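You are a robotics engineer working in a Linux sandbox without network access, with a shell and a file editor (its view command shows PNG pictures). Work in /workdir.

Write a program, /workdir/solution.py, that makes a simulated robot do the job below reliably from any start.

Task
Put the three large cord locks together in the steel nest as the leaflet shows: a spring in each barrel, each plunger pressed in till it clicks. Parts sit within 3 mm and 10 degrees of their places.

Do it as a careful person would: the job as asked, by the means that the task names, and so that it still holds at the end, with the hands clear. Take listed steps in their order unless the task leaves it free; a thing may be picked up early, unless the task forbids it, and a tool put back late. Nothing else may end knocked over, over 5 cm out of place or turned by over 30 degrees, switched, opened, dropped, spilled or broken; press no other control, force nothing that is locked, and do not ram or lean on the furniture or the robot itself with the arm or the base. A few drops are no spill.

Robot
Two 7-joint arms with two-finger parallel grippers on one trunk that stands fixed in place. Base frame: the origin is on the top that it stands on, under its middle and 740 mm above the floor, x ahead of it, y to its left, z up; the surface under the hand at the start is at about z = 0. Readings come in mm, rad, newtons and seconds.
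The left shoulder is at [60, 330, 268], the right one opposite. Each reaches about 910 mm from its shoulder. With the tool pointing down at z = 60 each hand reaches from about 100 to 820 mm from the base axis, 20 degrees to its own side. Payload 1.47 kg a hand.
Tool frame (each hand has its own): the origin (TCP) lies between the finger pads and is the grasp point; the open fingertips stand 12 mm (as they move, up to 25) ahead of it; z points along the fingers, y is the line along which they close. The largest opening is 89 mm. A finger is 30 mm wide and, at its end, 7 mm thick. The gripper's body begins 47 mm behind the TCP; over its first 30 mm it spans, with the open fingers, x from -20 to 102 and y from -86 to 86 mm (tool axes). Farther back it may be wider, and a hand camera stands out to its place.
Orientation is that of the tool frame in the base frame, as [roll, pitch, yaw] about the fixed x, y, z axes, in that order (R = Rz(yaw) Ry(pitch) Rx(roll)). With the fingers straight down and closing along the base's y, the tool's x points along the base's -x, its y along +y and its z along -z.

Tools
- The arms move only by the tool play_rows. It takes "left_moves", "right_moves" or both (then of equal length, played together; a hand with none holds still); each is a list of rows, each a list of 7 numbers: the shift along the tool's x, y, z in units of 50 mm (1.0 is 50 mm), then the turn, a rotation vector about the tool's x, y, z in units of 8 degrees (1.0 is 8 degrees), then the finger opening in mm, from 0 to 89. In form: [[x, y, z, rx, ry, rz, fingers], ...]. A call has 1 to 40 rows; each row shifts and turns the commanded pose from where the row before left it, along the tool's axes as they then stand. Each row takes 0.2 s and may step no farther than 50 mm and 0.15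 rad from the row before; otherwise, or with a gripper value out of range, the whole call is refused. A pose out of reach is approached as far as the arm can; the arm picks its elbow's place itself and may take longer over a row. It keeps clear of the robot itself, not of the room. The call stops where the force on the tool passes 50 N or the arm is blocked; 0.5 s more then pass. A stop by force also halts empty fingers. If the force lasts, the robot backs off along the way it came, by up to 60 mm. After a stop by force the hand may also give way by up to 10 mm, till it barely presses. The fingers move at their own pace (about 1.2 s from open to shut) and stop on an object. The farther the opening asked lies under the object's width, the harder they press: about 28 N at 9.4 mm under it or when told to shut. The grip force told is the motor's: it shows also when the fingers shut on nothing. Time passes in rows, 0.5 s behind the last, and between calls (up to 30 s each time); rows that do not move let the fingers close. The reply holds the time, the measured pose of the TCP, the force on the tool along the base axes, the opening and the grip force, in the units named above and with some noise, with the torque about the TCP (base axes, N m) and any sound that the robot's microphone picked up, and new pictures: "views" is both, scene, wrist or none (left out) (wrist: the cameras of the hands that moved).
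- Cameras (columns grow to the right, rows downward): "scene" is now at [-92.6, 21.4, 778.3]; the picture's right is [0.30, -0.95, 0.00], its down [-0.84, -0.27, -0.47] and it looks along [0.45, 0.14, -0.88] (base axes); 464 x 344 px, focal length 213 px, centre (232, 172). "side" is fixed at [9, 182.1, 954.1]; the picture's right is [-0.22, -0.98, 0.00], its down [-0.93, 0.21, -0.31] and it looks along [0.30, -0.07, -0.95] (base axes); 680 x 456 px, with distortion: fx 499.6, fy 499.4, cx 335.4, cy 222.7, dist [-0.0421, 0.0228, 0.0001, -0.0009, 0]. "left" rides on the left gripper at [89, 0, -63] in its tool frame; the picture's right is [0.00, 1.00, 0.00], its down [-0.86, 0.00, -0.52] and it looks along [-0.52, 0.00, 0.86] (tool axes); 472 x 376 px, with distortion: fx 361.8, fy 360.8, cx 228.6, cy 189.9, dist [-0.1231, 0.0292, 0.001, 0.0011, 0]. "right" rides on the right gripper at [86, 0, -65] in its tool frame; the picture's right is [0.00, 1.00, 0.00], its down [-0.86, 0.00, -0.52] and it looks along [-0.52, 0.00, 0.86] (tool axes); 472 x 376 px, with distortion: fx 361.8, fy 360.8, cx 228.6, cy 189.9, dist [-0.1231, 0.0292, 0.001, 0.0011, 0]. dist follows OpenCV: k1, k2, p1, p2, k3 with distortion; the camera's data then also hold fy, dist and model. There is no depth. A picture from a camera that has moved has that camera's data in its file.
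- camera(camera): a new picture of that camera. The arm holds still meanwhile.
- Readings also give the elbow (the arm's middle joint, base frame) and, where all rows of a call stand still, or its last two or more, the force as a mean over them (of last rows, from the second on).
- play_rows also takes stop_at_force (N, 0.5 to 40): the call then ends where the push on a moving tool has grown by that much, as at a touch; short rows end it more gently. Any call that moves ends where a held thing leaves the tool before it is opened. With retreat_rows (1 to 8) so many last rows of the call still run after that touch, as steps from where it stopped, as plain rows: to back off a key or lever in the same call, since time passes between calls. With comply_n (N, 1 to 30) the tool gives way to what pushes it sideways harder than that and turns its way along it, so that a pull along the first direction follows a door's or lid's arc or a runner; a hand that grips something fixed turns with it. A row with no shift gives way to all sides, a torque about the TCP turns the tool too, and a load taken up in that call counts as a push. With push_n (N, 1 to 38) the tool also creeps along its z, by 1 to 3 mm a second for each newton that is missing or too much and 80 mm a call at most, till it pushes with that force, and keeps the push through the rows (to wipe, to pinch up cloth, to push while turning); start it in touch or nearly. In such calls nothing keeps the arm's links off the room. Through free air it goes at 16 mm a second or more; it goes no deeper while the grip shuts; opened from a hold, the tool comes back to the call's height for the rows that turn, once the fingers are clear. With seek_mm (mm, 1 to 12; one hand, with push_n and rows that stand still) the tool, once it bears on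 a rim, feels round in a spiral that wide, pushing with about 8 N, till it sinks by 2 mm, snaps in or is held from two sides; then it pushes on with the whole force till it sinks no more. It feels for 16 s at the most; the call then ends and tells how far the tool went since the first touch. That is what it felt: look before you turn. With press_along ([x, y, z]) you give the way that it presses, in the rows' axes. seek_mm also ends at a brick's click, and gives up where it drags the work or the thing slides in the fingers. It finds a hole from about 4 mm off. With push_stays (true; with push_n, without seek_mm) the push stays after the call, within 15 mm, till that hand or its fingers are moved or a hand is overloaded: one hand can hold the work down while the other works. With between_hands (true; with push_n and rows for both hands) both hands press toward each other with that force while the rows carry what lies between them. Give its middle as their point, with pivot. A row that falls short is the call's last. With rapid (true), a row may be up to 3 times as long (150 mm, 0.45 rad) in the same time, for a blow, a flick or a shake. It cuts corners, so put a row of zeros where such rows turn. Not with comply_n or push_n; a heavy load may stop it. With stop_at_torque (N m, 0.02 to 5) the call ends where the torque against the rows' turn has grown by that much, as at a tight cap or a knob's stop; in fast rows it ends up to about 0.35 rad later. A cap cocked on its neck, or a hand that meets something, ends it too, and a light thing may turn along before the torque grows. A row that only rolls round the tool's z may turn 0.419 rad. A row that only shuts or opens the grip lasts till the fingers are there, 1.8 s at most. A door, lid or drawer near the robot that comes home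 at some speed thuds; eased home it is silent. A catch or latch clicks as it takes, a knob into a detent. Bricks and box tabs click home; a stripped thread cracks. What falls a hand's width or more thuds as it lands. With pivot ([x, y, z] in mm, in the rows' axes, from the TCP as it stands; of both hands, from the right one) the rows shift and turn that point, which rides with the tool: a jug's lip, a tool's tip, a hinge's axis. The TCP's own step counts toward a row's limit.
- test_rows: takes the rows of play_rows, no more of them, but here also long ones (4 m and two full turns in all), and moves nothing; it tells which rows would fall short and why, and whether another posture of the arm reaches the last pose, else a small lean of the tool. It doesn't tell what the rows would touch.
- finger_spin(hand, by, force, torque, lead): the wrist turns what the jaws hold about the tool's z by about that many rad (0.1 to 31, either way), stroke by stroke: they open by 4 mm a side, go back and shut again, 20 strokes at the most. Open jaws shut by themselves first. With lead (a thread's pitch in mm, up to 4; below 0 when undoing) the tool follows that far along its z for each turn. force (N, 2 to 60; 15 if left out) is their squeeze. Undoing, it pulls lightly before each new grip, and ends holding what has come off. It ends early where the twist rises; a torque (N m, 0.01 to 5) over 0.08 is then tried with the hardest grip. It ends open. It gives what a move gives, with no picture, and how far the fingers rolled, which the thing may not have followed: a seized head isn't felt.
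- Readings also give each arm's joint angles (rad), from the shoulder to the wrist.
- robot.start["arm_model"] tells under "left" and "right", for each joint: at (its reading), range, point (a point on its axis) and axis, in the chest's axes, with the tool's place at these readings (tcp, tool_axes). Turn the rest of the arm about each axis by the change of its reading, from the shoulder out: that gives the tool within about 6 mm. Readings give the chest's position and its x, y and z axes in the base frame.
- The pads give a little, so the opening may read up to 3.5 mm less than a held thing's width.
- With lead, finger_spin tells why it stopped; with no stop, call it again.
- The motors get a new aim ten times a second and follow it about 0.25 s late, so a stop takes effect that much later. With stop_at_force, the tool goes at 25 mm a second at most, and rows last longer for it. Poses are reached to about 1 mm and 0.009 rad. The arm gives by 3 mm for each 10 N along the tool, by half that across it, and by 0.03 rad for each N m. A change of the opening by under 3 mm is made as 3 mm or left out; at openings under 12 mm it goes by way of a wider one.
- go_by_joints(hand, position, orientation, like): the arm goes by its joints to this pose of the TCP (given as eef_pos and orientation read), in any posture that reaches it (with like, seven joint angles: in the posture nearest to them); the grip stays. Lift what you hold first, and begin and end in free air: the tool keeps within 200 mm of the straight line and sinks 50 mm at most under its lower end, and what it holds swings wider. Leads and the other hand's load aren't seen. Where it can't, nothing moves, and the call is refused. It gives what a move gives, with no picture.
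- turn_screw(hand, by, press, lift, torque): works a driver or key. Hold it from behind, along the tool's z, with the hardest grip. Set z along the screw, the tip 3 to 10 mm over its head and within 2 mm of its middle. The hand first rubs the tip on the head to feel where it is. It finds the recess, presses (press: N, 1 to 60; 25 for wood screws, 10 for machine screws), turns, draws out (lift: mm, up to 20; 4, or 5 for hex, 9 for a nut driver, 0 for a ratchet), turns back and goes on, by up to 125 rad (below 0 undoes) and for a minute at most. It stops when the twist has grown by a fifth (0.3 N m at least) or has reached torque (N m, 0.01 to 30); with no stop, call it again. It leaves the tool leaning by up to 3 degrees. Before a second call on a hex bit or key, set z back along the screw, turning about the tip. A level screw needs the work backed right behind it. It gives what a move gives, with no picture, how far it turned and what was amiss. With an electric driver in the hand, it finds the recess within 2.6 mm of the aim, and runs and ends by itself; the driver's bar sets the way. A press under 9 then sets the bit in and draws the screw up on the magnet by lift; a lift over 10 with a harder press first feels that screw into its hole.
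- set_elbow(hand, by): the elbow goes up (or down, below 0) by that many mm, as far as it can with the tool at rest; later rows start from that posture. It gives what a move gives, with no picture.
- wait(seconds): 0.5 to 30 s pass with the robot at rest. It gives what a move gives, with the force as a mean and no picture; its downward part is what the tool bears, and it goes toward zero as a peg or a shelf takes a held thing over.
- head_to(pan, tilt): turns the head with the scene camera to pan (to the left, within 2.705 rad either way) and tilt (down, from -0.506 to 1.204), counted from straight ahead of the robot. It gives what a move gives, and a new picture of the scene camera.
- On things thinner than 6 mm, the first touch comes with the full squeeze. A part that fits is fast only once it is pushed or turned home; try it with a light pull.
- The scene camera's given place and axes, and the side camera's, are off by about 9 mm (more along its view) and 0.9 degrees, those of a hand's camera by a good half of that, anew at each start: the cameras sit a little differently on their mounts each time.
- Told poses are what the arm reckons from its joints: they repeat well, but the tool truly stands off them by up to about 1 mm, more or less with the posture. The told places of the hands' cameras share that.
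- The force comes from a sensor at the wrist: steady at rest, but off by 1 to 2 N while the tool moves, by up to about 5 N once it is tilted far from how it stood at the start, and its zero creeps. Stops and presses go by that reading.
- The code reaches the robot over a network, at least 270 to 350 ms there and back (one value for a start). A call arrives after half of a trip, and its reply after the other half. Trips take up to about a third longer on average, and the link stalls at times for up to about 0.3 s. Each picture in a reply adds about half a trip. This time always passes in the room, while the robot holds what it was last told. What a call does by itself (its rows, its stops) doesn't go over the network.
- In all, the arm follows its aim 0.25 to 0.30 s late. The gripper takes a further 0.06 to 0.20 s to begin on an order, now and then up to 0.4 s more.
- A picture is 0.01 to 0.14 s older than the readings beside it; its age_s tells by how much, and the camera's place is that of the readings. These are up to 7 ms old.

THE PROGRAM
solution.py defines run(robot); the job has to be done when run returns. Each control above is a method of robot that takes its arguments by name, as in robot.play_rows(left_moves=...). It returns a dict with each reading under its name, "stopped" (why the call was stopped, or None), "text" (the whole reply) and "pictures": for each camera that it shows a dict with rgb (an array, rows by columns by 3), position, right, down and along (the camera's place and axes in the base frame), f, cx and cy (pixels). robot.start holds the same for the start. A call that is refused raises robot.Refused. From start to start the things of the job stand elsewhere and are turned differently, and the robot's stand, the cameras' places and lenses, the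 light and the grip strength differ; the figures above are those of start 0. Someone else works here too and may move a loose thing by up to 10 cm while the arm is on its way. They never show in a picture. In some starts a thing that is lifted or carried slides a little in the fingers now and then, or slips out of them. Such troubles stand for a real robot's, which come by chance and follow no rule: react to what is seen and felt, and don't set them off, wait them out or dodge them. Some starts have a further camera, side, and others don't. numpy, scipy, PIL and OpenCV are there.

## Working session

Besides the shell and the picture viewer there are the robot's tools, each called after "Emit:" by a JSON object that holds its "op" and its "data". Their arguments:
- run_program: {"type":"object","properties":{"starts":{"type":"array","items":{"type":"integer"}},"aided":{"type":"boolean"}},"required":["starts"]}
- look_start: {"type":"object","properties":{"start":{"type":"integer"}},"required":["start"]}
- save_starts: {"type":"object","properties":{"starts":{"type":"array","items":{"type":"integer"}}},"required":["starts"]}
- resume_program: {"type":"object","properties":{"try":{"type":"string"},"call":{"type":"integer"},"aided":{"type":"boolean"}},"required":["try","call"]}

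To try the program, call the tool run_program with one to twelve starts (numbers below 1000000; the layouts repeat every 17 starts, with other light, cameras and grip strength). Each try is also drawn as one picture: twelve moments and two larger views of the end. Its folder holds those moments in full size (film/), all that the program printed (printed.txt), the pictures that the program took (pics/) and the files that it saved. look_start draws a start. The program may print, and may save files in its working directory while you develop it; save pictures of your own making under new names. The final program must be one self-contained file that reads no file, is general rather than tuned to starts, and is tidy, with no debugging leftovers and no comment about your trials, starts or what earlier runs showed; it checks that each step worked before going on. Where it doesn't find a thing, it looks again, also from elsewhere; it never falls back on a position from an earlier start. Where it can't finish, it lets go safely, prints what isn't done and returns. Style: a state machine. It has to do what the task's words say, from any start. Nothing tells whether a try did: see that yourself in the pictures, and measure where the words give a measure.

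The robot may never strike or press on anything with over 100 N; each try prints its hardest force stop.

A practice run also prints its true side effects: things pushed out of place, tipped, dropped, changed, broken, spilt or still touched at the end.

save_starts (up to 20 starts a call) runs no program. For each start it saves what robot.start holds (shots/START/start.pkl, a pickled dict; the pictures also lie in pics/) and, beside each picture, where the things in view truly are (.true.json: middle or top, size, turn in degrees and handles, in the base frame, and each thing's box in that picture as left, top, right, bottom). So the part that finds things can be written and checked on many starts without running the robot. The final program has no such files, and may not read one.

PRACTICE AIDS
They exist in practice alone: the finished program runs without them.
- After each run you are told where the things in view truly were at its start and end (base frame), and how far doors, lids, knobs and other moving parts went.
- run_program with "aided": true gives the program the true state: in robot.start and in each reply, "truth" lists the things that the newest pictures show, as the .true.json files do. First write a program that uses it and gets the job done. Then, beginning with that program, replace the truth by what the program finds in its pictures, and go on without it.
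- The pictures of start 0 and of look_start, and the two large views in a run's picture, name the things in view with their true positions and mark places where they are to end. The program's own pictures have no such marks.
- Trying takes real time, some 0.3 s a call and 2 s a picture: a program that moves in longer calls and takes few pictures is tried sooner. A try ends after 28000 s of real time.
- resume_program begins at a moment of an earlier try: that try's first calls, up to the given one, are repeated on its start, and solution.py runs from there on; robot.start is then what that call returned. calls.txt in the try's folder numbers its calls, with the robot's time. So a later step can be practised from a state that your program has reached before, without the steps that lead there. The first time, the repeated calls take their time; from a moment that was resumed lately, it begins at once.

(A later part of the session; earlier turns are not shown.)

```bash
cd /workdir && cat src/40_find.py src/50_bench.py
```

```text
# ---------------------------------------------------------------- finding things

CLOSE_LOOK = 260.0    # from this near, a part's openings show


def ramp(values, middle, width):
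    return np.clip((values - middle) / width, -1, 1)


def grid(origin, reach, step, z):
    """Points on a level square round a pose: rows run along its y and columns along its x."""
    x, y = np.meshgrid(*[np.arange(-reach, reach + 0.1, step)] * 2)
    return apply(origin, np.dstack([x, y, np.full_like(x, z)]))


def greyness(view):
    """+1 for steel or paper, -1 for wood and 0 where the robot hides the table."""
    grey = ramp(view.tones[..., 0] - 1.5 * view.tones[..., 1], 0.5, 0.3)
    return grey * ~view.mask(view.robot_solids + view.finger_solids(), 3 if view.hand else 1)


def find_oblong(views, origin, reach, step, z, inner, outer, yaws):
    """The best places for a grey oblong (x and y ranges) that has wood round it as far as `outer`, with scores."""
    points = grid(origin, reach, step, z)
    layers = np.array([view.sample(greyness(view), points) for view in views])
    plan = (layers.sum(0) / np.maximum((layers != 0).sum(0), 1)).astype(np.float32)
    best, best_yaw = np.full(plan.shape, -1.0), np.zeros(plan.shape)
    for yaw in yaws:
        x, y, _ = np.moveaxis(grid(planar(0, 0, -yaw), step * math.ceil(np.abs(outer).max() / step + 4), step, 0), 2, 0)
        inside, near = ((x > xs[0]) & (x < xs[1]) & (y > ys[0]) & (y < ys[1]) for xs, ys in (inner, outer))
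        ring = near & ~inside
        score = cv2.filter2D(plan, -1, (inside / inside.sum() - ring / ring.sum()) / 2, borderType=cv2.BORDER_CONSTANT)
        best_yaw[score > best] = yaw
        best = np.maximum(best, score)
    found = []
    for _ in range(3):
        cell = np.unravel_index(best.argmax(), best.shape)
        found.append((best[cell], planar(*points[cell][:2], yaw_of(origin) + best_yaw[cell])))
        best[norm(points - points[cell]) < 80] = -1
    return found


def find_nest(views, origin, reach, step):
    """Likely poses of the nest, each with its y pointing away from the robot."""
    inner, outer = ((centred(NEST_LENGTH + more), centred(NEST_WIDTH + more)) for more in (0, 36))
    found = find_oblong(views, origin, reach, step, NEST_TOP, inner, outer, np.radians(np.arange(0, 180, 4)))
    return [(score, pose if pose[:3, 1] @ pose[:3, 3] > 0 else pose @ planar(0, 0, np.pi)) for score, pose in found]


def table_extent(views, nest):
    """How far the wood is seen to reach from the nest: to the left, to the right and to the back."""
    step, reach = 10, 1100
    points = grid(nest, reach, step, 0)
    wood, other = (np.sum([sign * view.sample(greyness(view), points) > 0.6 for view in views], 0) for sign in (-1, 1))
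    _, labels, stats, _ = cv2.connectedComponentsWithStats(
        cv2.morphologyEx((wood > other).astype(np.uint8), cv2.MORPH_OPEN, np.ones((3, 3), np.uint8)))
    middle = reach // step
    table = np.isin(labels, [k for k in np.unique(labels[middle - 35:middle + 35, middle - 45:middle + 45]) if k])
    columns, rows = (np.nonzero(table.sum(axis) >= 6)[0] * step - reach for axis in (0, 1))
    return columns.min(), columns.max(), rows.max()


def fit_leaflet(views, nest):
    """The pose of the leaflet's front foot behind the nest, or None."""
    inner, outer = (centred(LEAFLET_WIDTH), (0, 20)), (centred(LEAFLET_WIDTH + 120), (-20, 20))
    score, rough = find_oblong(views, nest @ shift(y=170), 450, 3, 0, inner, outer, np.radians(np.arange(-30, 31, 2)))[0]
    panel = corners(centred(LEAFLET_WIDTH), [0], [0, 150]) @ rot_x(-LEAFLET_LEAN).T
    sights = [Sight(view, CUE_STEEL, lambda x, view=view: [apply(inv(view.pose) @ rough @ planar(*x), panel)],
                    lambda x, view=view: [apply(inv(view.pose), solid) for solid in view.finger_solids()])
              for view in views]
    fine = fit(sights, np.zeros(3), (15, 5, 0.04), (12, 8, 4, 2))
    return rough @ planar(*fine) if score > 0.45 else None


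def fit_rack(view, rack, brown, blockers):
    """A rack's box with its sides laid on the picture's edges, if enough of them show."""
    to_camera, (length, width, height) = inv(view.pose), rack.half

    def box(x):
        return Box(rack.pose @ planar(0, 0, x[4]), (-length - x[0], length + x[1]), (-width - x[2], width + x[3]),
                   (-height, height), 0.6)

    hidden = [apply(to_camera, solid) for solid in blockers]
    sight = Sight(view, 60 * brown, lambda x: [apply(to_camera, box(x).corners)], lambda x: hidden)
    x = fit([sight], np.zeros(5), (2, 2, 2, 2, 0.01), (10, 6, 3, 2))
    return box(x) if sight.hits > 40 and sight.match > 0.5 else rack


def part_sights(view, shape, pose, parameters, blockers, behind=()):
    """A part's outline and then those of its openings that face the camera; `pose` maps parameters to its pose.

    The outline is left out where it runs in front of the solids `behind`, against which it would show badly.
    """
    to_camera = inv(view.pose)
    hidden, dark = ([apply(to_camera, solid) for solid in solids] for solids in (blockers, behind))
    sights = [Sight(view, shape.cue, lambda x: shape.at(to_camera @ pose(x)), lambda x: hidden + dark)]
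    eye = apply(inv(pose(np.zeros(parameters))), view.pose[:3, 3])
    rims = [rim for rim, facing in shape.openings if unit(eye - rim.mean(0)) @ facing > 0.3]
    if rims and norm(eye) < CLOSE_LOOK:
        sights.append(Sight(view, CUE_HOLLOW, lambda x: [apply(to_camera @ pose(x), rim) for rim in rims],
                            lambda x: hidden, weight=2.0, contrast=6.0))
    return sights


def settle(view, part, blockers):
    """Lay a resting part's outlines on the picture's edges; gives the part and how much of each was found."""
    rest = part.shape.rests[part.rest]
    sights = part_sights(view, part.shape, lambda x: part.spot @ planar(*x) @ rest, 3, blockers)
    distance = norm(view.pose[:3, 3] - part.middle)
    wide = 1.5 + 400 / distance
    x = fit(sights, np.zeros(3), (3, 3, 0.3), (wide, 0.7 * wide, 2, 1.5))
    return replace(part, spot=part.spot @ planar(*x), seen_from=distance), [sight.match for sight in sights]


def right_way_round(view, barrel, blockers):
    """A barrel's outline is the same from both ends; its openings tell which end is the mouth."""
    if barrel.lying:
        other = replace(barrel, spot=barrel.spot @ planar(0, 0, np.pi))
    else:
        other = replace(barrel, rest="inverted")
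    (first, found), (second, rival) = settle(view, barrel, blockers), settle(view, other, blockers)
    return second if sum(rival[1:]) > sum(found[1:]) + 0.15 * (not barrel.lying) else first


def guesses(shapes, close):
    """The ways that such parts may rest, with weights for the usual ones. Rare ones count only from close by."""
    weights = {BARREL: {"upright": 1.0, "flat": 0.95, "edge": 0.95}, SPRING: {"upright": 1.0, "flat": 0.93},
               PLUNGER: {"flat": 1.0, "edge": 0.95, "inverted": 0.88, "upright": 0.85}}
    for shape in shapes:
        for rest, weight in weights[shape].items():
            if weight < 0.9 and not close:
                continue
            span = 360 if shape is PLUNGER and rest in ("flat", "edge") else 180
            for yaw in range(0, 1 if (shape, rest) == (SPRING, "upright") else span, 15):
                yield shape, rest, rad(yaw), weight


def identify(view, evidence, blob, shapes, floor, blockers):
    """The resting part that best explains a blob. Evidence is +1 on parts, -1 on bare table and 0 where hidden."""
    rows, columns = np.nonzero(blob)
    centre, slack = np.array([columns.mean(), rows.mean()]), 4 + int(0.3 * max(np.ptp(rows), np.ptp(columns)))
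    pad = 200 + slack
    padded = np.pad(evidence * ((evidence < 0) | blob), pad).astype(np.float32)
    best = {}
    for shape, rest, yaw, weight in guesses(shapes, norm(view.on_level(centre, 7) - view.pose[:3, 3]) < CLOSE_LOOK):
        level = Part(shape, rest, shift(z=floor)).middle[2]
        part = Part(shape, rest, planar(*view.on_level(centre, level)[:2], yaw, floor))
        mask = view.mask(part.solids).astype(np.uint8)
        x, y, w, h = cv2.boundingRect(mask)
        if w:
            window = padded[y + 200:y + h + pad + slack, x + 200:x + w + pad + slack]
            scores = cv2.matchTemplate(window, mask[y:y + h, x:x + w].astype(np.float32), cv2.TM_CCORR)
            _, score, _, offset = cv2.minMaxLoc(scores)
            if score * weight > best.get((shape, rest), (0,))[0]:
                spot = planar(*view.on_level(centre + offset - slack, level)[:2], yaw, floor)
                best[shape, rest] = score * weight, weight, replace(part, spot=spot)
    top, results = max((score for score, _, _ in best.values()), default=0), []
    for score, weight, part in best.values():
        if score > 0.8 * top:
            part, (match, *_) = settle(view, part, blockers)
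            cover = padded[pad:-pad, pad:-pad][view.mask(part.solids)]
            hits, misses = cover.clip(0, 1).sum(), -cover.clip(-1, 0).sum()
            results.append((weight * (hits / (evidence[blob].sum() + misses) + 0.3 * match),
                            hits / max(hits + misses, 1), (hits + misses) / max(len(cover), 1), part))
    _, filled, visible, part = max(results, key=lambda result: result[0], default=(0, 0, 0, None))
    if part and part.shape is BARREL and part.seen_from < CLOSE_LOOK:
        part = right_way_round(view, part, blockers)
    return filled, visible, part


# ---------------------------------------------------------------- what is known of the bench

class Bench:
    """The room, the nest with what is in it, the racks, the leaflet and the loose parts."""
    PLAN_REACH, PLAN_STEP = 600, 2

    def __init__(self, nest, extent):
        self.nest, self.extent, self.plan_origin = nest, extent, nest
        self.leaflet, self.racks, self.loose = None, [], []
        self.puzzles = []             # places where something showed that was not made out
        self.rack_plan = np.zeros((2 * self.PLAN_REACH // self.PLAN_STEP + 1,) * 2, np.uint8)
        self.crowded = set()          # the pockets in which a loose spring may stand
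        self.stacks = [{}, {}, {}]    # for each pocket: shape -> pose in the nest's frame

    def pocket(self, index, z=POCKET_FLOOR):
        return self.nest @ shift((index - 1) * POCKET_PITCH, 0, z)

    def fitted(self):
        """Shape and pose of each part that shows in the nest."""
        return [(shape, self.nest @ pose) for stack in self.stacks for shape, pose in stack.items() if shape is not SPRING]

    def nest_boxes(self):
        return ([Box(self.nest, centred(NEST_LENGTH), centred(NEST_WIDTH), (0, NEST_TOP), 0.5)]
                + [shape.box(pose, 0.5) for shape, pose in self.fitted()])

    def blocks(self):
        return [self.nest_boxes()[0], *self.racks]

    def dark_solids(self):
        """What a dark part shows badly against: the pockets and the other parts."""
        return [*(apply(self.pocket(index, NEST_TOP), POCKET_RIM) for index in range(3)),
                *(solid for shape, pose in self.fitted() for solid in shape.at(pose)),
                *(solid for part in self.loose for solid in part.solids)]

    def boxes(self, without=None):
        """All obstacles. The table stands in a corner, with walls behind it and at its right end."""
        _, right, back = self.extent
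        wide, high = centred(3000), (0, 2000)
        boxes = [TABLE, *TRUNK, Box(self.nest, (right, right + 500), wide, high, 20),
                 Box(self.nest, wide, (back, back + 500), high, 20)]
        if self.leaflet is None:
            return boxes + [Box(self.nest, centred(800), (90, back), (0, LEAFLET_HEIGHT), 10)]
        return (boxes + leaflet_panels(self.leaflet) + self.racks + self.nest_boxes()
                + [part.shape.box(part.pose) for part in self.loose if part is not without])

    def on_table(self, points, border=25):
        x, y, _ = np.moveaxis(apply(inv(self.nest), points), -1, 0)
        left, right, back = self.extent
        return (x > left + border) & (x < right - border) & (np.abs(y) < back - border)

    def covers(self, view):
        """The solids that may hide loose parts in a picture and whose own colours mean nothing."""
        panels = [box.corners for box in leaflet_panels(self.leaflet)]
        return [*view.finger_solids(), *view.robot_solids, *view.load_solids, np.vstack(panels),
                *(solid for shape, pose in self.fitted() for solid in shape.at(pose))]

    def update_racks(self, view, hidden, covers):
        brown = cv2.GaussianBlur(view.tones[..., 0] + 3 * view.tones[..., 1], (0, 0), 1)
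        votes = np.where(brown > 0.3, 1.0, -1.0) * ~(hidden | (view.tones[..., 0] > 0.65))
        foot, top = (grid(self.plan_origin, self.PLAN_REACH, self.PLAN_STEP, z) for z in (2, RACK_TOP - 2))
        near = self.on_table(foot) & (norm(foot - view.pose[:3, 3]) < 1.8 * view.pose[2, 3])
        both = np.minimum(view.sample(votes, foot), view.sample(votes, top)) * near
        self.rack_plan[both > 0.5], self.rack_plan[both < -0.5] = 1, 0
        clean = cv2.morphologyEx(self.rack_plan, cv2.MORPH_CLOSE, np.ones((3, 3), np.uint8))
        clean = cv2.morphologyEx(clean, cv2.MORPH_OPEN, np.ones((7, 7), np.uint8))
        known, self.racks = self.racks, []
        for contour in cv2.findContours(clean, cv2.RETR_EXTERNAL, cv2.CHAIN_APPROX_SIMPLE)[0]:
            centre, size, angle = cv2.minAreaRect(contour * self.PLAN_STEP - self.PLAN_REACH)
            if size[0] * size[1] < 900:
                continue
            rack = Box(self.plan_origin @ planar(*centre, rad(angle)), centred(size[0]), centred(size[1]), (0, RACK_TOP), 3.5)
            for old in known:
                if old.margin < rack.margin and norm(old.corners[:, None] - rack.corners).min(0).max() < 7:
                    rack = old
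            if norm(rack.corners - view.pose[:3, 3]).min() < CLOSE_LOOK:
                rack = fit_rack(view, rack, brown, [*covers, *(solid for part in self.loose for solid in part.solids)])
            self.racks.append(rack)

    def evidence(self, view, hidden):
        """+1 where a picture shows a loose part, -1 on bare table and 0 where it cannot tell."""
        blue, red, _ = view.tones.transpose(2, 0, 1)
        wood = (blue < 0.25).astype(np.float32)
        level = cv2.blur(blue * wood, (61, 61)) / (cv2.blur(wood, (61, 61)) + 1e-3)
        evidence = ramp(blue - level, 0.28, 0.12)
        racks = view.mask([rack.grown(rack.margin) for rack in self.racks], 2)
        evidence = np.where(racks, ramp(blue - red, 0.72, 0.15), evidence)
        nest = view.mask([self.blocks()[0].grown(0.7)], 3)
        evidence = np.where(nest, ramp(blue - red, 1.25, 0.15).clip(0), evidence)
        coarse = cv2.resize(np.dstack(np.meshgrid(*map(np.arange, view.size))).astype(np.float32), (60, 48))
        ground = view.on_level(coarse, 0)
        near = self.on_table(ground) & (norm(ground - view.pose[:3, 3]) < 2.2 * view.pose[2, 3])
        evidence *= ~hidden * cv2.resize(near.astype(np.uint8), tuple(view.size))
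        return np.where(ndimage.binary_fill_holes(evidence > 0) & (evidence < 0.5), 0.5, evidence)

    def floor_under(self, view, pixel):
        """The level of the block or the table on which a thing seen at this pixel rests."""
        tops = [(2 * block.half[2], block) for block in self.blocks()]
        return max((top for top, block in tops if block.spans(view.on_level(pixel, top + 2), 1)), default=0.0)

    def scan(self, view):
        """Bring the racks and loose parts up to date with a picture."""
        measure_nest(view, self)
        covers = self.covers(view)
        hidden = view.mask(covers, 4)
        nest = self.blocks()[0].grown(1.5)
        self.update_racks(view, hidden | view.mask([nest], 3), [*covers, nest])
        evidence = self.evidence(view, hidden)
        plastic = view.tones[..., 0] - view.tones[..., 1] - 0.3 * view.tones[..., 2] > 1.75
        open_ground, kept = evidence.copy(), []
        for part in self.loose:
            mask = view.mask(part.solids)
            cover, whole = evidence[mask], view.shows(np.vstack(part.solids), 0).all()
            if (cover < -0.5).sum() > 0.6 * max(len(cover), 20) and (whole or part.seen_from < 250):
                continue
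            clear = whole and (cover != 0).mean() > 0.9
            closer = norm(view.pose[:3, 3] - part.middle) < max(0.9 * part.seen_from, 190)
            kept.append(part)
            if not (clear and closer) and (cover < -0.5).sum() < 0.25 * max(len(cover), 20):
                open_ground[view.mask(part.solids, 4)] = 0
        self.loose = kept
        self.puzzles = [place for place in self.puzzles
                        if not (view.sample(evidence, place[None]) < -0.5 and norm(place - view.pose[:3, 3]) < CLOSE_LOOK)]
        for _ in range(14):
            count, labels, stats, centres = cv2.connectedComponentsWithStats((open_ground > 0).astype(np.uint8))
            ground = view.on_level(centres[1:], 7)
            areas = stats[1:, 4] * (norm(ground - view.pose[:3, 3]) / view.focal[0]) ** 2
            if count == 1 or areas.max() < 12:
                break
            largest = areas.argmax()
            blob, part = labels == largest + 1, None
            shapes = (BARREL, PLUNGER) if plastic[blob].mean() > 0.15 else (SPRING,)
            if 20 < areas.max() < (260 if SPRING in shapes else 2500):
                floor = self.floor_under(view, centres[largest + 1])
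                filled, visible, part = identify(view, open_ground, blob, shapes, floor, covers)
            if part and filled > 0.6 and visible > 0.5:
                self.note(replace(part, seen_from=part.seen_from * (1 if visible > 0.8 else 3)))
                blob &= view.mask(part.solids, 2 + int(600 / part.seen_from))
            elif all(norm(ground[largest] - other.middle) > 30 for other in self.loose):
                self.puzzles.append(ground[largest])
            open_ground[blob] = 0

    def note(self, new):
        """Take a sighting in, unless a better one of the same place is known."""
        reach = 9 if new.shape is SPRING else 22
        same = [old for old in self.loose
                if (old.shape is SPRING) == (new.shape is SPRING) and norm((old.middle - new.middle)[:2]) < reach]
        if any(new.seen_from > max(1.5 * old.seen_from, 330) for old in same):
            return
        self.loose = [old for old in self.loose if old not in same] + [new]
```

```bash
cd /workdir && cat src/60_hand.py src/65_measure.py
```

```text
# ---------------------------------------------------------------- moving a hand

LINK_MARGIN, PALM_MARGIN, TRAVEL_MARGIN = 14.0, 4.0, 10.0
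TRAVEL_FLOOR = Box(np.eye(4), centred(4000), centred(4000), (-500, 38), 0)
BALL = 1.1 * unit(np.array([p for p in itertools.product((-1, 0, 1), repeat=3) if any(p)], float))


def tool_spheres(opening, load=None):
    """Spheres round the gripper, and round the part that it holds, in the tool frame."""
    spheres = [PALM_SPHERES + [0, 0, 0, PALM_MARGIN], finger_spheres(round(opening, 1))]
    if load:
        along = np.outer([0.2, 0.5, 0.8], UP) * load.shape.height
        spheres.append(np.c_[apply(load.in_tool, along), np.full(3, load.shape.length / 2 + 1)])
    return np.vstack(spheres)


def raised(pose, height):
    return shift(z=height) @ pose


@dataclass
class Load:
    shape: Shape
    in_tool: np.ndarray
    width: float


class Hand:
    """One arm with its gripper and camera. `readings` is shared by both hands and always holds the newest."""

    def __init__(self, robot, side, readings):
        self.robot, self.side, self.readings = robot, side, readings
        self.arm = Arm(robot.start, side)
        self.aim, self.grip, self.load = self.pose, FULL_OPENING, None
        self.mount = inv(self.pose) @ View(robot.start["pictures"][side]).told
        self.correction, self.calibrated = np.eye(4), False
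        self.other = self.rest_posture = None
        self.idle_force = np.zeros(3)
        self.foot = Box(shift(*self.arm.shoulder[:2]), centred(110), centred(110), (0, 230), 15)

    @property
    def pose(self):
        turn = Rotation.from_euler("xyz", self.readings[self.side + "_orientation"]).as_matrix()
        return frame(turn, self.readings[self.side + "_eef_pos"])

    @property
    def q(self):
        return np.array(self.readings[self.side + "_joint angles"])

    @property
    def opening(self):
        return float(np.clip(self.readings[self.side + "_gripper_width"], 0, FULL_OPENING))

    @property
    def force(self):
        return np.array(self.readings[self.side + "_force"])

    @property
    def spheres(self):
        return tool_spheres(self.opening, self.load)

    def body(self, q):
        """Spheres round the whole arm in a posture, in the base frame."""
        fingers = [(0, y * (self.opening / 2 + 12), z, 30) for y in (-1, 1) for z in (0, -45)]
        return np.column_stack(self.arm.spheres(q, np.vstack([PALM_SPHERES, fingers])))

    # ---- commands

    def call(self, control, **arguments):
        try:
            reply = getattr(self.robot, control)(**arguments)
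        except self.robot.Refused as refusal:
            raise Setback(f"{control} was refused: {refusal}") from refusal
        self.readings.update(reply)
        return reply

    def glide(self, goal, step=35.0, **options):
        """Move the tool along a straight line, `step` mm a row; gives the reply."""
        start = self.aim
        distance, angle = gap_between(start, goal)
        count = max(1, math.ceil(max(distance / step, angle / 0.12)))
        poses = [between(start, goal, k / count) for k in range(count + 1)]
        moves = [inv(a) @ b for a, b in zip(poses, poses[1:])]
        rows = [np.r_[move[:3, 3] / 50, to_rotvec(move[:3, :3]) / rad(8), self.grip].tolist() for move in moves]
        for first in range(0, count, 40):
            reply = self.call("play_rows", **{self.side + "_moves": rows[first:first + 40]}, **options)
            self.aim = poses[min(first + 40, count)]
            if reply["stopped"]:
                share = (self.pose - start)[:3, 3] @ (goal - start)[:3, 3] / max(distance, 1e-3) ** 2
                self.aim = between(start, goal, np.clip(share, 0, 1))
                if gap_between(self.pose, self.aim)[0] > 3:
                    self.aim = self.pose
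                break
        return reply

    def move(self, goal, step=35.0):
        """A glide through free air, which has to arrive."""
        reply = self.glide(goal, step)
        self.check_arrival(goal, reply["stopped"])

    def feel(self, goal, force, step):
        """Glide until the tool meets something; tells whether it did."""
        stopped = self.glide(goal, step, stop_at_force=force)["stopped"]
        if not stopped and self.load:
            self.check_load()
        return bool(stopped)

    def lean(self, depth, spot):
        """Bear down by so much more, steering against the arm's sideways give; gives the reply."""
        aside = 0.5 * (spot - self.pose[:2, 3]) + 0.12 * (self.force - self.idle_force)[:2]
        return self.glide(shift(*np.clip(aside, -1, 1), -depth) @ self.aim)

    def check_arrival(self, goal, stopped):
        distance, angle = gap_between(self.pose, goal)
        if stopped or distance > 4 or angle > 0.05:
            self.aim = self.pose
            self.check_load()
            raise Setback(f"the {self.side} hand did not arrive: {stopped or 'it fell short'}")

    def check_load(self):
        if self.load and self.opening < self.load.width - 4.5:
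            raise Setback(f"the {self.load.shape.name} has slipped out")

    def set_fingers(self, opening):
        if opening != self.grip:
            self.grip = float(opening)
            self.glide(self.aim)

    def swing(self, q):
        goal = self.arm.pose(q)
        reply = self.call("go_by_joints", hand=self.side, position=goal[:3, 3].tolist(), like=q.tolist(),
                          orientation=Rotation.from_matrix(goal[:3, :3]).as_euler("xyz").tolist())
        self.aim = goal
        self.check_arrival(goal, reply["stopped"])

    def look(self):
        view = View(self.call("camera", camera=self.side)["pictures"][self.side], self)
        arms = np.vstack([self.other.body(self.other.q), self.body(self.q)[:13]])
        view.robot_solids = [s[:3] + s[3] * BALL for s in arms] + [box.corners for box in TRUNK]
        view.robot_solids += [apply(shift(*hand.arm.shoulder[:2]), solid) for hand in (self, self.other) for solid in ARM_FOOT]
        if self.load:
            view.load_solids = self.load.shape.at(view.tool @ self.load.in_tool)
        return view

    # ---- planning

    def obstacles(self, boxes, other_posture=None):
        other = self.other.body(self.other.q if other_posture is None else other_posture)
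        return Obstacles([*boxes, self.other.foot], other + [0, 0, 0, 15])

    def link_room(self, q, obstacles):
        """The room that postures leave round the arm's links, and between the gripper and its own arm."""
        centres, radii = self.arm.spheres(q, np.vstack([PALM_SPHERES, (0, 0, -10, 45)]))
        links = len(LINK_SPHERES)
        room = obstacles.room(centres[..., 2:links, :], radii[2:links] + LINK_MARGIN)
        to_self = norm(centres[..., links:, None, :] - centres[..., None, :15, :]) - radii[links:, None] - radii[:15]
        to_foot = Obstacles([self.foot]).room(centres[..., 13:, :], radii[13:])
        return np.minimum(np.minimum(room, to_foot), to_self.min((-1, -2)) - 8)

    def posture_for(self, poses, obstacles):
        """The best posture at the first pose from which the arm can glide through the others, and its cost."""
        q, swivel = self.arm.postures(poses[0])
        cost = self.arm.awkwardness(q, swivel) + 0.15 * np.abs(q - self.q).max(1, initial=0)
        order = np.argsort(cost)[:120]
        q, cost = q[order], cost[order]
        room = self.link_room(q, obstacles) if len(q) else cost
        cost = np.where(room > 0, cost + 0.02 * np.maximum(25 - room, 0), np.inf)
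        for _ in range(3):
            if not np.isfinite(cost).any():
                break
            best = cost.argmin()
            if self.can_glide(q[best], poses[1:], obstacles):
                return q[best], cost[best]
            cost[np.abs(q - q[best]).max(1) < 0.25] = np.inf
        return None, np.inf

    def can_glide(self, q, poses, obstacles):
        for pose in poses:
            path = self.arm.follow(q, pose)
            if path is None or abs(path[-1, 6]) > 2.85 or self.link_room(path, obstacles).min() < 0:
                return False
            q = path[-1]
        return True

    def can_swing(self, a, b, obstacles, for_tool):
        """Whether the straight line between two postures is free; ends that lie near things may be left and met."""
        span = np.abs(b - a).max()
        share = np.linspace(0, 1, 3 + int(span / 0.04))
        path = a + share[:, None] * (b - a)
        centres, radii = self.arm.spheres(path, self.spheres)
        links = len(LINK_SPHERES)
        for room, margin in ((for_tool.room(centres[:, links:], radii[links:]), TRAVEL_MARGIN),
                             (self.link_room(path, obstacles), 0)):
            ease = np.minimum(room[0] + 25 * span * share, room[-1] + 25 * span * (1 - share))
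            if (room < np.minimum(margin, ease - 2)).any():
                return False
        return True

    def swing_in_parts(self, goal):
        """Swing along the straight line in joints, in pieces so short that the tool's way bends little."""
        start = self.q
        places = self.arm.links(start + np.linspace(0, 1, 11)[:, None] * (goal - start))[1][:, 6]
        bend = norm(places - np.linspace(places[0], places[-1], 11)).max()
        sag = min(places[0, 2], places[-1, 2]) - places[:, 2].min()
        if bend > 110 or sag > 25:
            self.swing_in_parts((start + goal) / 2)
            self.swing_in_parts(goal)
        else:
            self.swing(goal)

    def travel(self, goal, boxes):
        """Go to a posture, by way of others where the direct way is not free."""
        start = self.q
        if np.abs(goal - start).max() < 0.02:
            return
        obstacles, for_tool = self.obstacles(boxes), self.obstacles([*boxes, TRAVEL_FLOOR])
        chance, middle = np.random.default_rng(0), (start + goal) / 2
        back = np.eye(7)[1] * -self.arm.sign[1]
        routes = [[], *([middle + lift * back] for lift in (0.12, 0.25, 0.45)),
                  *([start + lift * back, goal + lift * back] for lift in (0.15, 0.3, 0.5, 0.7))]
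        for spread in np.linspace(0.1, 0.8, 150):
            stray = chance.normal(0, spread, 7) * [1, 0.5, 0.6, 0.7, 0.6, 0.7, 0.5] + 0.5 * spread * back
            routes += [[middle + stray], [start + stray, goal + stray]]
        for route in routes:
            if route:
                centres, radii = self.arm.spheres(np.array(route), self.spheres)
                room = np.minimum(for_tool.room(centres[:, len(LINK_SPHERES):], radii[len(LINK_SPHERES):]) - TRAVEL_MARGIN,
                                  self.link_room(np.array(route), obstacles))
                if room.min() < 0 or self.arm.room_to_limits(np.array(route)).min() < 0.15:
                    continue
            stops = [start, *route, goal]
            if all(self.can_swing(a, b, obstacles, for_tool) for a, b in zip(stops, stops[1:])):
                for stop in stops[1:]:
                    self.swing_in_parts(stop)
                return
        raise Setback(f"no free way for the {self.side} arm")

    def viewing_pose(self, point, distance, yaw, tilt):
        """The tool's pose with the camera aimed at a point, `tilt` away from straight down."""
        axis = self.mount[:3, 2]
        turn = tool_turn(yaw, math.atan2(-axis[0], axis[2]) - tilt)
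        return frame(turn, point - turn @ (self.mount[:3, 3] + distance * axis))


def tool_room(pose, spheres, obstacles):
    return obstacles.room(apply(pose, spheres[:, :3]), spheres[:, 3])


# ---------------------------------------------------------------- close measurements

def calibrate(hand, views, nest):
    """Find how the camera truly sits, from the outlines of the fingers and of the nest; gives the nest's pose."""
    sights = []
    for k, view in enumerate(views):
        own = 10 + 4 * k

        def fingers(x, view=view, own=own):
            return [apply(inv(hand.mount @ twist(x)), solid) for solid in finger_solids(view.opening + x[own])]

        def roots(x, view=view):
            return [apply(inv(hand.mount @ twist(x)), corners((-25, 25), (-90, 90), (-50, tip_reach(view.opening) - 34)))]

        def top(x, view=view, own=own):
            pose = shift(*x[own + 1:own + 4]) @ nest @ planar(*x[6:10])
            return [apply(inv(view.told @ twist(x)) @ pose, NEST_RIM)]

        sights += [Sight(view, CUE_DARK, fingers, roots), Sight(view, CUE_STEEL, top, fingers)]
    spread = np.r_[(4,) * 3, (0.01,) * 3, 8, 8, 0.03, 1, (0.3, 0.4, 0.4, 0.4) * len(views)]
    x = fit(sights, np.zeros(len(spread)), spread, (24, 18, 12, 8, 5, 3, 2, 1.5))
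    if min(sight.match for sight in sights) < 0.5:
        raise Setback(f"the {hand.side} camera could not be aligned")
    hand.correction, hand.calibrated = twist(x), True
    return nest @ planar(*x[6:10])


def measure_nest(view, bench):
    """Refresh the nest's pose from a close picture: each posture of an arm sees it a little differently."""
    to_camera = inv(view.pose) @ bench.nest
    hidden = [apply(inv(view.pose), s) for s in bench.covers(view)]
    sight = Sight(view, CUE_STEEL, lambda x: [apply(to_camera @ planar(*x), NEST_RIM)], lambda x: hidden)
    x = fit([sight], np.zeros(4), (0.7, 0.7, 0.004, 0.4), (6, 4, 2, 1.5))
    if sight.hits > 50 and sight.match > 0.5:
        bench.nest = bench.nest @ planar(*x)


def measure_load(view, load, behind):
    """How the held part sits in the fingers, and the share of its outline that was found."""
    pinch = shift(z=tip_reach(load.width) - FINGER_ROUNDING)

    def attempt(slide):
        def in_tool(x):
            return pinch @ twist(x + slide) @ inv(pinch) @ load.in_tool

        sights = part_sights(view, load.shape, lambda x: view.tool @ in_tool(x), 6, view.finger_solids(), behind)
        x = fit(sights, np.zeros(6), (0.5, 0.1, 0.5, 0.01, 0.02, 0.08), (6, 4, 2, 1.5))
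        return in_tool(x), sum(sight.hits for sight in sights) / max(sum(sight.marks for sight in sights), 20)

    return attempt(np.zeros(6))


def measure_seat(view, bench, pocket, shape):
    """How far above its place a part in the nest shows, and the share of its outline that was found."""
    pose = bench.nest @ bench.stacks[pocket][shape]
    rim = (NEST_TOP if shape is BARREL else MOUTH) - POCKET_FLOOR
    sunk = apply(bench.pocket(pocket), prism((21, 16, 0), (21, 16, rim)))
    others = [solid for solid in bench.dark_solids() if norm((solid.mean(0) - pose[:3, 3])[:2]) > 5]
    sights = part_sights(view, shape, lambda x: pose @ twist(x), 6, view.finger_solids(), [sunk, *others])
    x = fit(sights, np.zeros(6), (0.3, 0.3, 3, 0.004, 0.004, 0.03), (8, 5, 3, 2, 1.5))
    return x[2], sum(sight.hits for sight in sights) / max(sum(sight.marks for sight in sights), 15)


RING_SEEN = 0.04


def coil_tint(view):
    """A spring's wire is a little bluer and greener than the nest's steel, in light and in shade."""
    red, green, blue = np.log(view.rgb + 12).transpose(2, 0, 1)
    return (green + blue) / 2 - red


def find_ring(view, bench, pocket):
    """How clearly the top coil of a spring shows in a pocket, and where it is from the pocket's middle."""
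    top = bench.pocket(pocket, POCKET_FLOOR + SPRING.height - 0.8)
    points = grid(top, 13, 0.25, 0)
    x, y, _ = np.moveaxis(apply(inv(top), points), 2, 0)
    radius, heading = np.hypot(x, y), np.arctan2(y, x)

    def ringness(image, most):
        plan, ridges = view.sample(image, points), []
        for middle in np.radians(np.arange(0, 360, 45)):
            sector = np.abs(wrap(heading - middle)) < rad(22.5)
            inside, coil, outside = (cv2.filter2D(plan, -1, band / band.sum())
                                     for band in (sector & (np.abs(radius - r) < 0.4) for r in (1.8, 3.4, 5.0)))
            ridges.append(coil - (inside + outside) / 2)
        return np.mean(np.clip(ridges, -most, most), 0) * (np.abs(x / 7.5) ** 2.5 + np.abs(y / 4.7) ** 2.5 < 1)

    tint, light = ringness(coil_tint(view), 0.1), ringness(np.log(view.rgb[..., 1] + 12), 1.0)
    best = np.unravel_index(np.where(tint > 0.7 * tint.max(), light, -1).argmax(), tint.shape)
    return tint.max(), np.array([x[best], y[best], 0])
```

```bash
cd /workdir && cat src/70_plan.py
```

```text
# ---------------------------------------------------------------- planning a part's way

HOVER_OVER_TABLE, HOVER_OVER_NEST = 52.0, 72.0
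FINGER_CORNER, FINGER_ROUNDING = 12.0, 3.85    # where the fingertip's corners are, and their radius
OPEN_TO_LEAVE = 5.0

# Ways to vary a pinch: the tool's pitch in degrees, how far the part is from the fingertip's middle, and the cost.
LEVEL_PINCHES = ((0, 0, 0), (0, 4, 0.15), (0, 8, 0.4), (0, 9.5, 0.6), (0, 11, 0.9), (0, 12.5, 1.5))
CORNER_PINCHES = ((20, 12, 0.9), (32, 12, 1.3), (45, 12, 2.0))
LEANING_PINCHES = ((15, 6, 0.5), (32, 9, 1.2), (30, 14, 2.5))

# The way of a fingertip that slides a standing spring up a pocket's end wall and tips it over the chamfer onto the
# nest: its place from the middle of the pocket's mouth, and how many degrees downward it pushes there.
FLIP_PATH = ((2.3, -8.5, 0), (2.3, -6.2, 0), (1.7, -3, 0), (2.4, 0.35, 25), (3.9, 1.8, 30), (5.3, 3.25, 30),
             (7.2, 6.1, 50), (10.1, 8, 70), (14, 8.4, 70), (19, 8.8, 70))
FLIP_PRESS = 2.8    # how far the arm is made to give on that way


@dataclass
class Grasp:
    pose: np.ndarray
    width: float
    cost: float
    opening: float = 0.0
    entry: np.ndarray = None    # where the fingers come down, if need be a little beside the pose


@dataclass
class Target:
    """Where to let a part go: the poses to try, lowest first. On the table it is also known as a resting part."""
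    poses: list
    cost: float = 0.0
    resting: Part = None

    def suits(self, load):
        """Whether the fingers would point down far enough, and close along a level line."""
        _, closing, pointing = (self.poses[0] @ inv(load.in_tool))[2, :3]
        return abs(closing) < 0.1 and pointing < -math.cos(rad(68 if self.resting else 57))


@dataclass
class Plan:
    hand: Hand
    part: Part
    grasp: Grasp
    target: Target
    cost: float


def pinch_pose(point, yaw, pitch, across, width):
    """The tool's pose with `point` just behind the fingertips, `across` from their middle."""
    turn = tool_turn(yaw, pitch)
    return frame(turn, point - turn @ [across, 0, tip_reach(width) - FINGER_ROUNDING])


def corner_pose(place, yaw, opening):
    """The tool's pose, leaning by half a right angle, with the lowest inner corner of one fingertip at a place.

    The place's x points to the other finger.
    """
    turn = tool_turn(yaw, np.pi / 4)
    side = np.sign(turn[:, 1] @ place[:3, 0])
    return frame(turn, place[:3, 3] - turn @ [-15, -side * opening / 2, tip_reach(opening)])


def pinches(point, yaw, width, cost, styles):
    """Grasps at a point, with the camera on either side and the fingers shifted or leaning either way."""
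    for turn, (pitch, across, more) in itertools.product((0, np.pi), styles):
        for sign in (1, -1) if across else (1,):
            yield Grasp(pinch_pose(point, yaw + turn, sign * rad(pitch), -sign * across, width), width, cost + more)


def standing_grasps(part):
    shape, heading = part.shape, yaw_of(part.spot)
    point = apply(part.spot, UP * (shape.height - shape.bite + FINGER_ROUNDING))
    length, width, _ = np.ptp(shape.solids[0 if part.rest == "inverted" else -1], axis=0)
    ways = [(yaw, width, 0) for yaw in range(0, 180, 15)] if shape is SPRING else [(0, width, 0), (90, length, 2)]
    for yaw, size, cost in ways:
        yield from pinches(point, heading + rad(yaw), size, cost, LEVEL_PINCHES + CORNER_PINCHES + LEANING_PINCHES)


def lying_grasps(part):
    shape, heading = part.shape, yaw_of(part.spot)
    foot_width, width = (np.ptp(shape.solids[k], axis=0)[int(part.rest == "edge")] for k in (0, -1))

    def at(station):
        return np.r_[apply(part.pose, UP * station)[:2], part.spot[2, 3] + FINGER_ROUNDING + 0.8]

    # With a corner of the fingers at its top and the tool leaning far over, a part can be stood up in one go.
    for end in (0, 1) if shape is SPRING else (0,):
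        point = at(shape.station if end else shape.height - shape.station)
        for turn, pitch, cost in ((0, 55, 0), (0, 63, 0.3), (0, 47, 0.3), (0, 40, 0.8), (1, -30, 2)):
            across = -math.copysign(FINGER_CORNER, pitch)
            yield Grasp(pinch_pose(point, heading + (turn + end) * np.pi, rad(pitch), across, width), width, cost)
    styles = LEVEL_PINCHES + CORNER_PINCHES
    yield from pinches(at(shape.height * (0.86 if shape is PLUNGER else 0.5)), heading, width, 0, styles)
    yield from pinches(at(shape.height / 2), heading + np.pi / 2, shape.height, 1.2, styles)
    for grasp in pinches(at(5), heading, foot_width, 1.0, LEVEL_PINCHES):
        if apply(inv(part.pose), grasp.pose[:3, 3])[2] < 0:
            yield grasp


def roomy_grasps(part, boxes, racks):
    """The grasps that keep the open fingers off what stands round a part; tight ones cost more.

    Hard by a wall the fingers come down beside their place and slide in, which may ease a rack back a hair.
    """
    boxes = [box for box in boxes if box.corners[:, 2].max() > part.spot[2, 3] + 1]
    walls, firm = Obstacles(boxes), Obstacles([box.with_margin(-2) if box in racks else box for box in boxes])
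    for grasp in lying_grasps(part) if part.lying else standing_grasps(part):
        options, sideways = [], unit(np.cross(grasp.pose[:3, 1], UP))
        for play, aside, cost in ((9.0, 0, 0.0), (5.5, 0, 0.5), (9.0, 4, 1.8), (9.0, -4, 1.8)):
            spheres, entry = tool_spheres(grasp.width + play), shift(*aside * sideways) @ grasp.pose
            room = tool_room(entry, spheres, walls)
            if room >= 0 and (not aside or tool_room(grasp.pose, spheres, firm) >= 0):
                cost += grasp.cost + max(2.5 - room, 0)
                options.append(replace(grasp, cost=cost, opening=grasp.width + play, entry=entry))
                if room > 2:
                    break
        if options:
            yield min(options, key=lambda option: option.cost)


def nest_targets(bench, part, pocket, grasp):
    """Where a part so grasped may be let go in a pocket."""
    if part.shape is not SPRING:
        levels = np.arange(3) * 3 + (POCKET_FLOOR if part.shape is BARREL else MOUTH - 14)
        return [Target([bench.pocket(pocket, z) @ planar(0, 0, yaw) for z in levels]) for yaw in (0, np.pi)]
    # A spring is the same all round and from both ends; the fingers best close across the bore's narrow way.
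    in_tool = inv(grasp.pose) @ part.pose
    stand = np.eye(4) if in_tool[2, 2] < 0 else frame(rot_x(np.pi), UP * SPRING.height)
    closing = inv(in_tool @ inv(stand))[:2, 1]
    across = np.pi / 2 - math.atan2(closing[1], closing[0])
    return [Target([bench.pocket(pocket, MOUTH - depth) @ planar(0, 0, across + yaw) @ stand for depth in (6, 4.5, 3)],
                   2.0 * math.sin(yaw) ** 2) for yaw in np.radians(np.arange(0, 360, 30))]


def hover(pose, level):
    """The tool's pose straight above, with the fingertips at a level."""
    lowest = apply(pose, corners((-16, 16), [0], [tip_reach(15)]))[:, 2].min()
    return raised(pose, max(level - lowest, 15))


def carrying_hover(pose, load, level):
    lowest = apply(pose @ load.in_tool, np.vstack(load.shape.solids))[:, 2].min()
    return hover(raised(pose, max(level - lowest - 15, 0)), level)


def hover_over(part, grasp):
    return hover(grasp.entry, part.spot[2, 3] + HOVER_OVER_TABLE)


def no_bias(hand, grasp):
    return 0.0


class Planner:
    """Finds hands, grasps and places that are within reach and clear of everything."""

    def __init__(self, bench, hands):
        self.bench, self.hands = bench, hands
        self.chance, self.doubt = np.random.default_rng(1), 0.0

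    def whim(self):
        """A chance cost, which grows with the setbacks so that a failed choice is not made over and over."""
        return self.doubt * self.chance.random()

    @staticmethod
    def descent(hand, pose, above, opening, obstacles, load=None):
        """The posture to hover in, and its cost, if the tool can come straight down from there to a pose."""
        fingers = tool_spheres(opening)
        if pose[2, 2] > -0.25 or any(tool_room(raised(pose, lift), fingers, obstacles) < 0 for lift in (0, 7, 15, 28)):
            return None, np.inf
        if tool_room(above, tool_spheres(opening, load), obstacles) < 3:
            return None, np.inf
        return hand.posture_for([above, pose], obstacles)

    def landing(self, hand, load, target, obstacles):
        """The lowest of a target's poses that the hand can bring its load to, the posture above it and the cost."""
        fingers = np.vstack([finger_spheres(load.width), tool_spheres(load.width + OPEN_TO_LEAVE)])
        for rank, release in enumerate(target.poses):
            pose = release @ inv(load.in_tool)
            if target.resting:
                pose = raised(pose, max(0.5 - tool_room(pose, fingers, Obstacles([TABLE])), 0))
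            if tool_room(pose, fingers, obstacles) >= 0:
                above = carrying_hover(pose, load, HOVER_OVER_TABLE if target.resting else HOVER_OVER_NEST)
                q, cost = self.descent(hand, pose, above, load.width + OPEN_TO_LEAVE, obstacles, load)
                drop, tilt = (pose @ load.in_tool)[2, 3] - release[2, 3], math.acos(np.clip(-pose[2, 2], -1, 1))
                cost += 0.5 * drop if target.resting else 9 * max(tilt - rad(40), 0)
                return release, q, cost + target.cost + 0.4 * rank
        return None, None, np.inf

    def best(self, part, targets, hands, lifted, bias=no_bias):
        """The cheapest plan that takes a part to one of `targets(grasp)`, or None."""
        boxes, best = self.bench.boxes(without=lifted), None
        worlds = {hand: hand.obstacles(boxes, hand.other.rest_posture) for hand in hands}
        options = [(grasp.cost + bias(hand, grasp) + self.whim(), hand, grasp)
                   for grasp in roomy_grasps(part, boxes, self.bench.racks) for hand in hands]
        for base, hand, grasp in sorted(options, key=lambda option: option[0]):
            if best and base + 0.6 > best.cost:
                break
            load, obstacles = Load(part.shape, inv(grasp.pose) @ part.pose, grasp.width), worlds[hand]
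            suitable = [target for target in targets(grasp) if target.suits(load)]
            if not suitable:
                continue
            base += self.descent(hand, grasp.entry, hover_over(part, grasp), grasp.opening, obstacles)[1]
            for target in sorted(suitable, key=lambda target: target.cost):
                if base + target.cost + 0.3 < (best.cost if best else np.inf):
                    cost = base + self.landing(hand, load, target, obstacles)[2]
                    if cost < (best.cost if best else np.inf):
                        best = Plan(hand, part, grasp, target, cost)
        return best

    def direct(self, part, pocket, hands, lifted, bias=no_bias):
        return self.best(part, lambda grasp: nest_targets(self.bench, part, pocket, grasp), hands, lifted, bias)

    def free_spots(self, lifted):
        """Places on the table with room all round, the handiest first."""
        obstacles = Obstacles([box for box in self.bench.boxes(without=lifted) if box is not TABLE])
        spots = grid(self.bench.nest, 300, 30, 10).reshape(-1, 3)
        spots = spots[self.bench.on_table(spots, 120)]
        gaps = obstacles.room(spots[:, None], np.zeros(1))
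        cost = norm(spots - self.bench.nest[:3, 3]) - 2.5 * np.minimum(gaps, 70) + 2 * np.maximum(260 - norm(spots), 0)
        chosen = []
        for spot in spots[np.argsort(cost)][gaps[np.argsort(cost)] > 35]:
            if all(norm(spot - other) > 70 for other in chosen):
                chosen.append(spot)
        return chosen[:6]

    def table_targets(self, shape, spot):
        rests = {BARREL: ["upright", "flat", "edge"], SPRING: ["upright", "flat"], PLUNGER: ["flat", "edge"]}[shape]
        for rest, yaw in itertools.product(rests, np.radians(np.arange(0, 360, 45))):
            resting = Part(shape, rest, planar(*spot[:2], yaw_of(self.bench.nest) + yaw))
            yield Target([resting.pose], 0.0, resting)

    def staged(self, part, pocket, bias):
        """A plan that sets a part down on the table so that it can go from there into the nest, or None."""
        if not self.best(part, lambda grasp: [Target([raised(part.pose, 60)], 0, part)], self.hands, part):
            return None
        for spot in self.free_spots(part):
            targets = []
            for target in self.table_targets(part.shape, spot):
                onward = self.direct(target.resting, pocket, self.hands, part)
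                if onward:
                    targets.append(replace(target, cost=onward.cost))
            plan = self.best(part, lambda grasp: targets, self.hands, part, bias)
            if plan:
                return plan
        return None

    def put_aside(self, hand):
        """A target on the table for what a hand holds, or None."""
        obstacles = hand.obstacles(self.bench.boxes(), hand.other.rest_posture)
        for spot in self.free_spots(None):
            options = [(self.landing(hand, hand.load, target, obstacles)[2], target)
                       for target in self.table_targets(hand.load.shape, spot) if target.suits(hand.load)]
            cost, target = min(options, key=lambda option: option[0], default=(np.inf, None))
            if np.isfinite(cost):
                return target
        return None

    def plan(self, parts, pocket, bias):
        """A plan for one of the parts: straight into the nest if that is handy, or else by way of the table."""
        best = None
        for part in parts:
            plan = self.direct(part, pocket, self.hands, part, bias)
            best = plan if plan and not (best and best.cost < plan.cost) else best
            if best and best.cost < 2.5 + self.doubt:
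                break
        if best and best.cost < 4.5 + self.doubt:
            return best
        for part in parts:
            staged = self.staged(part, pocket, bias)
            if staged and not (best and best.cost < staged.cost + 2):
                return staged
        return best
```

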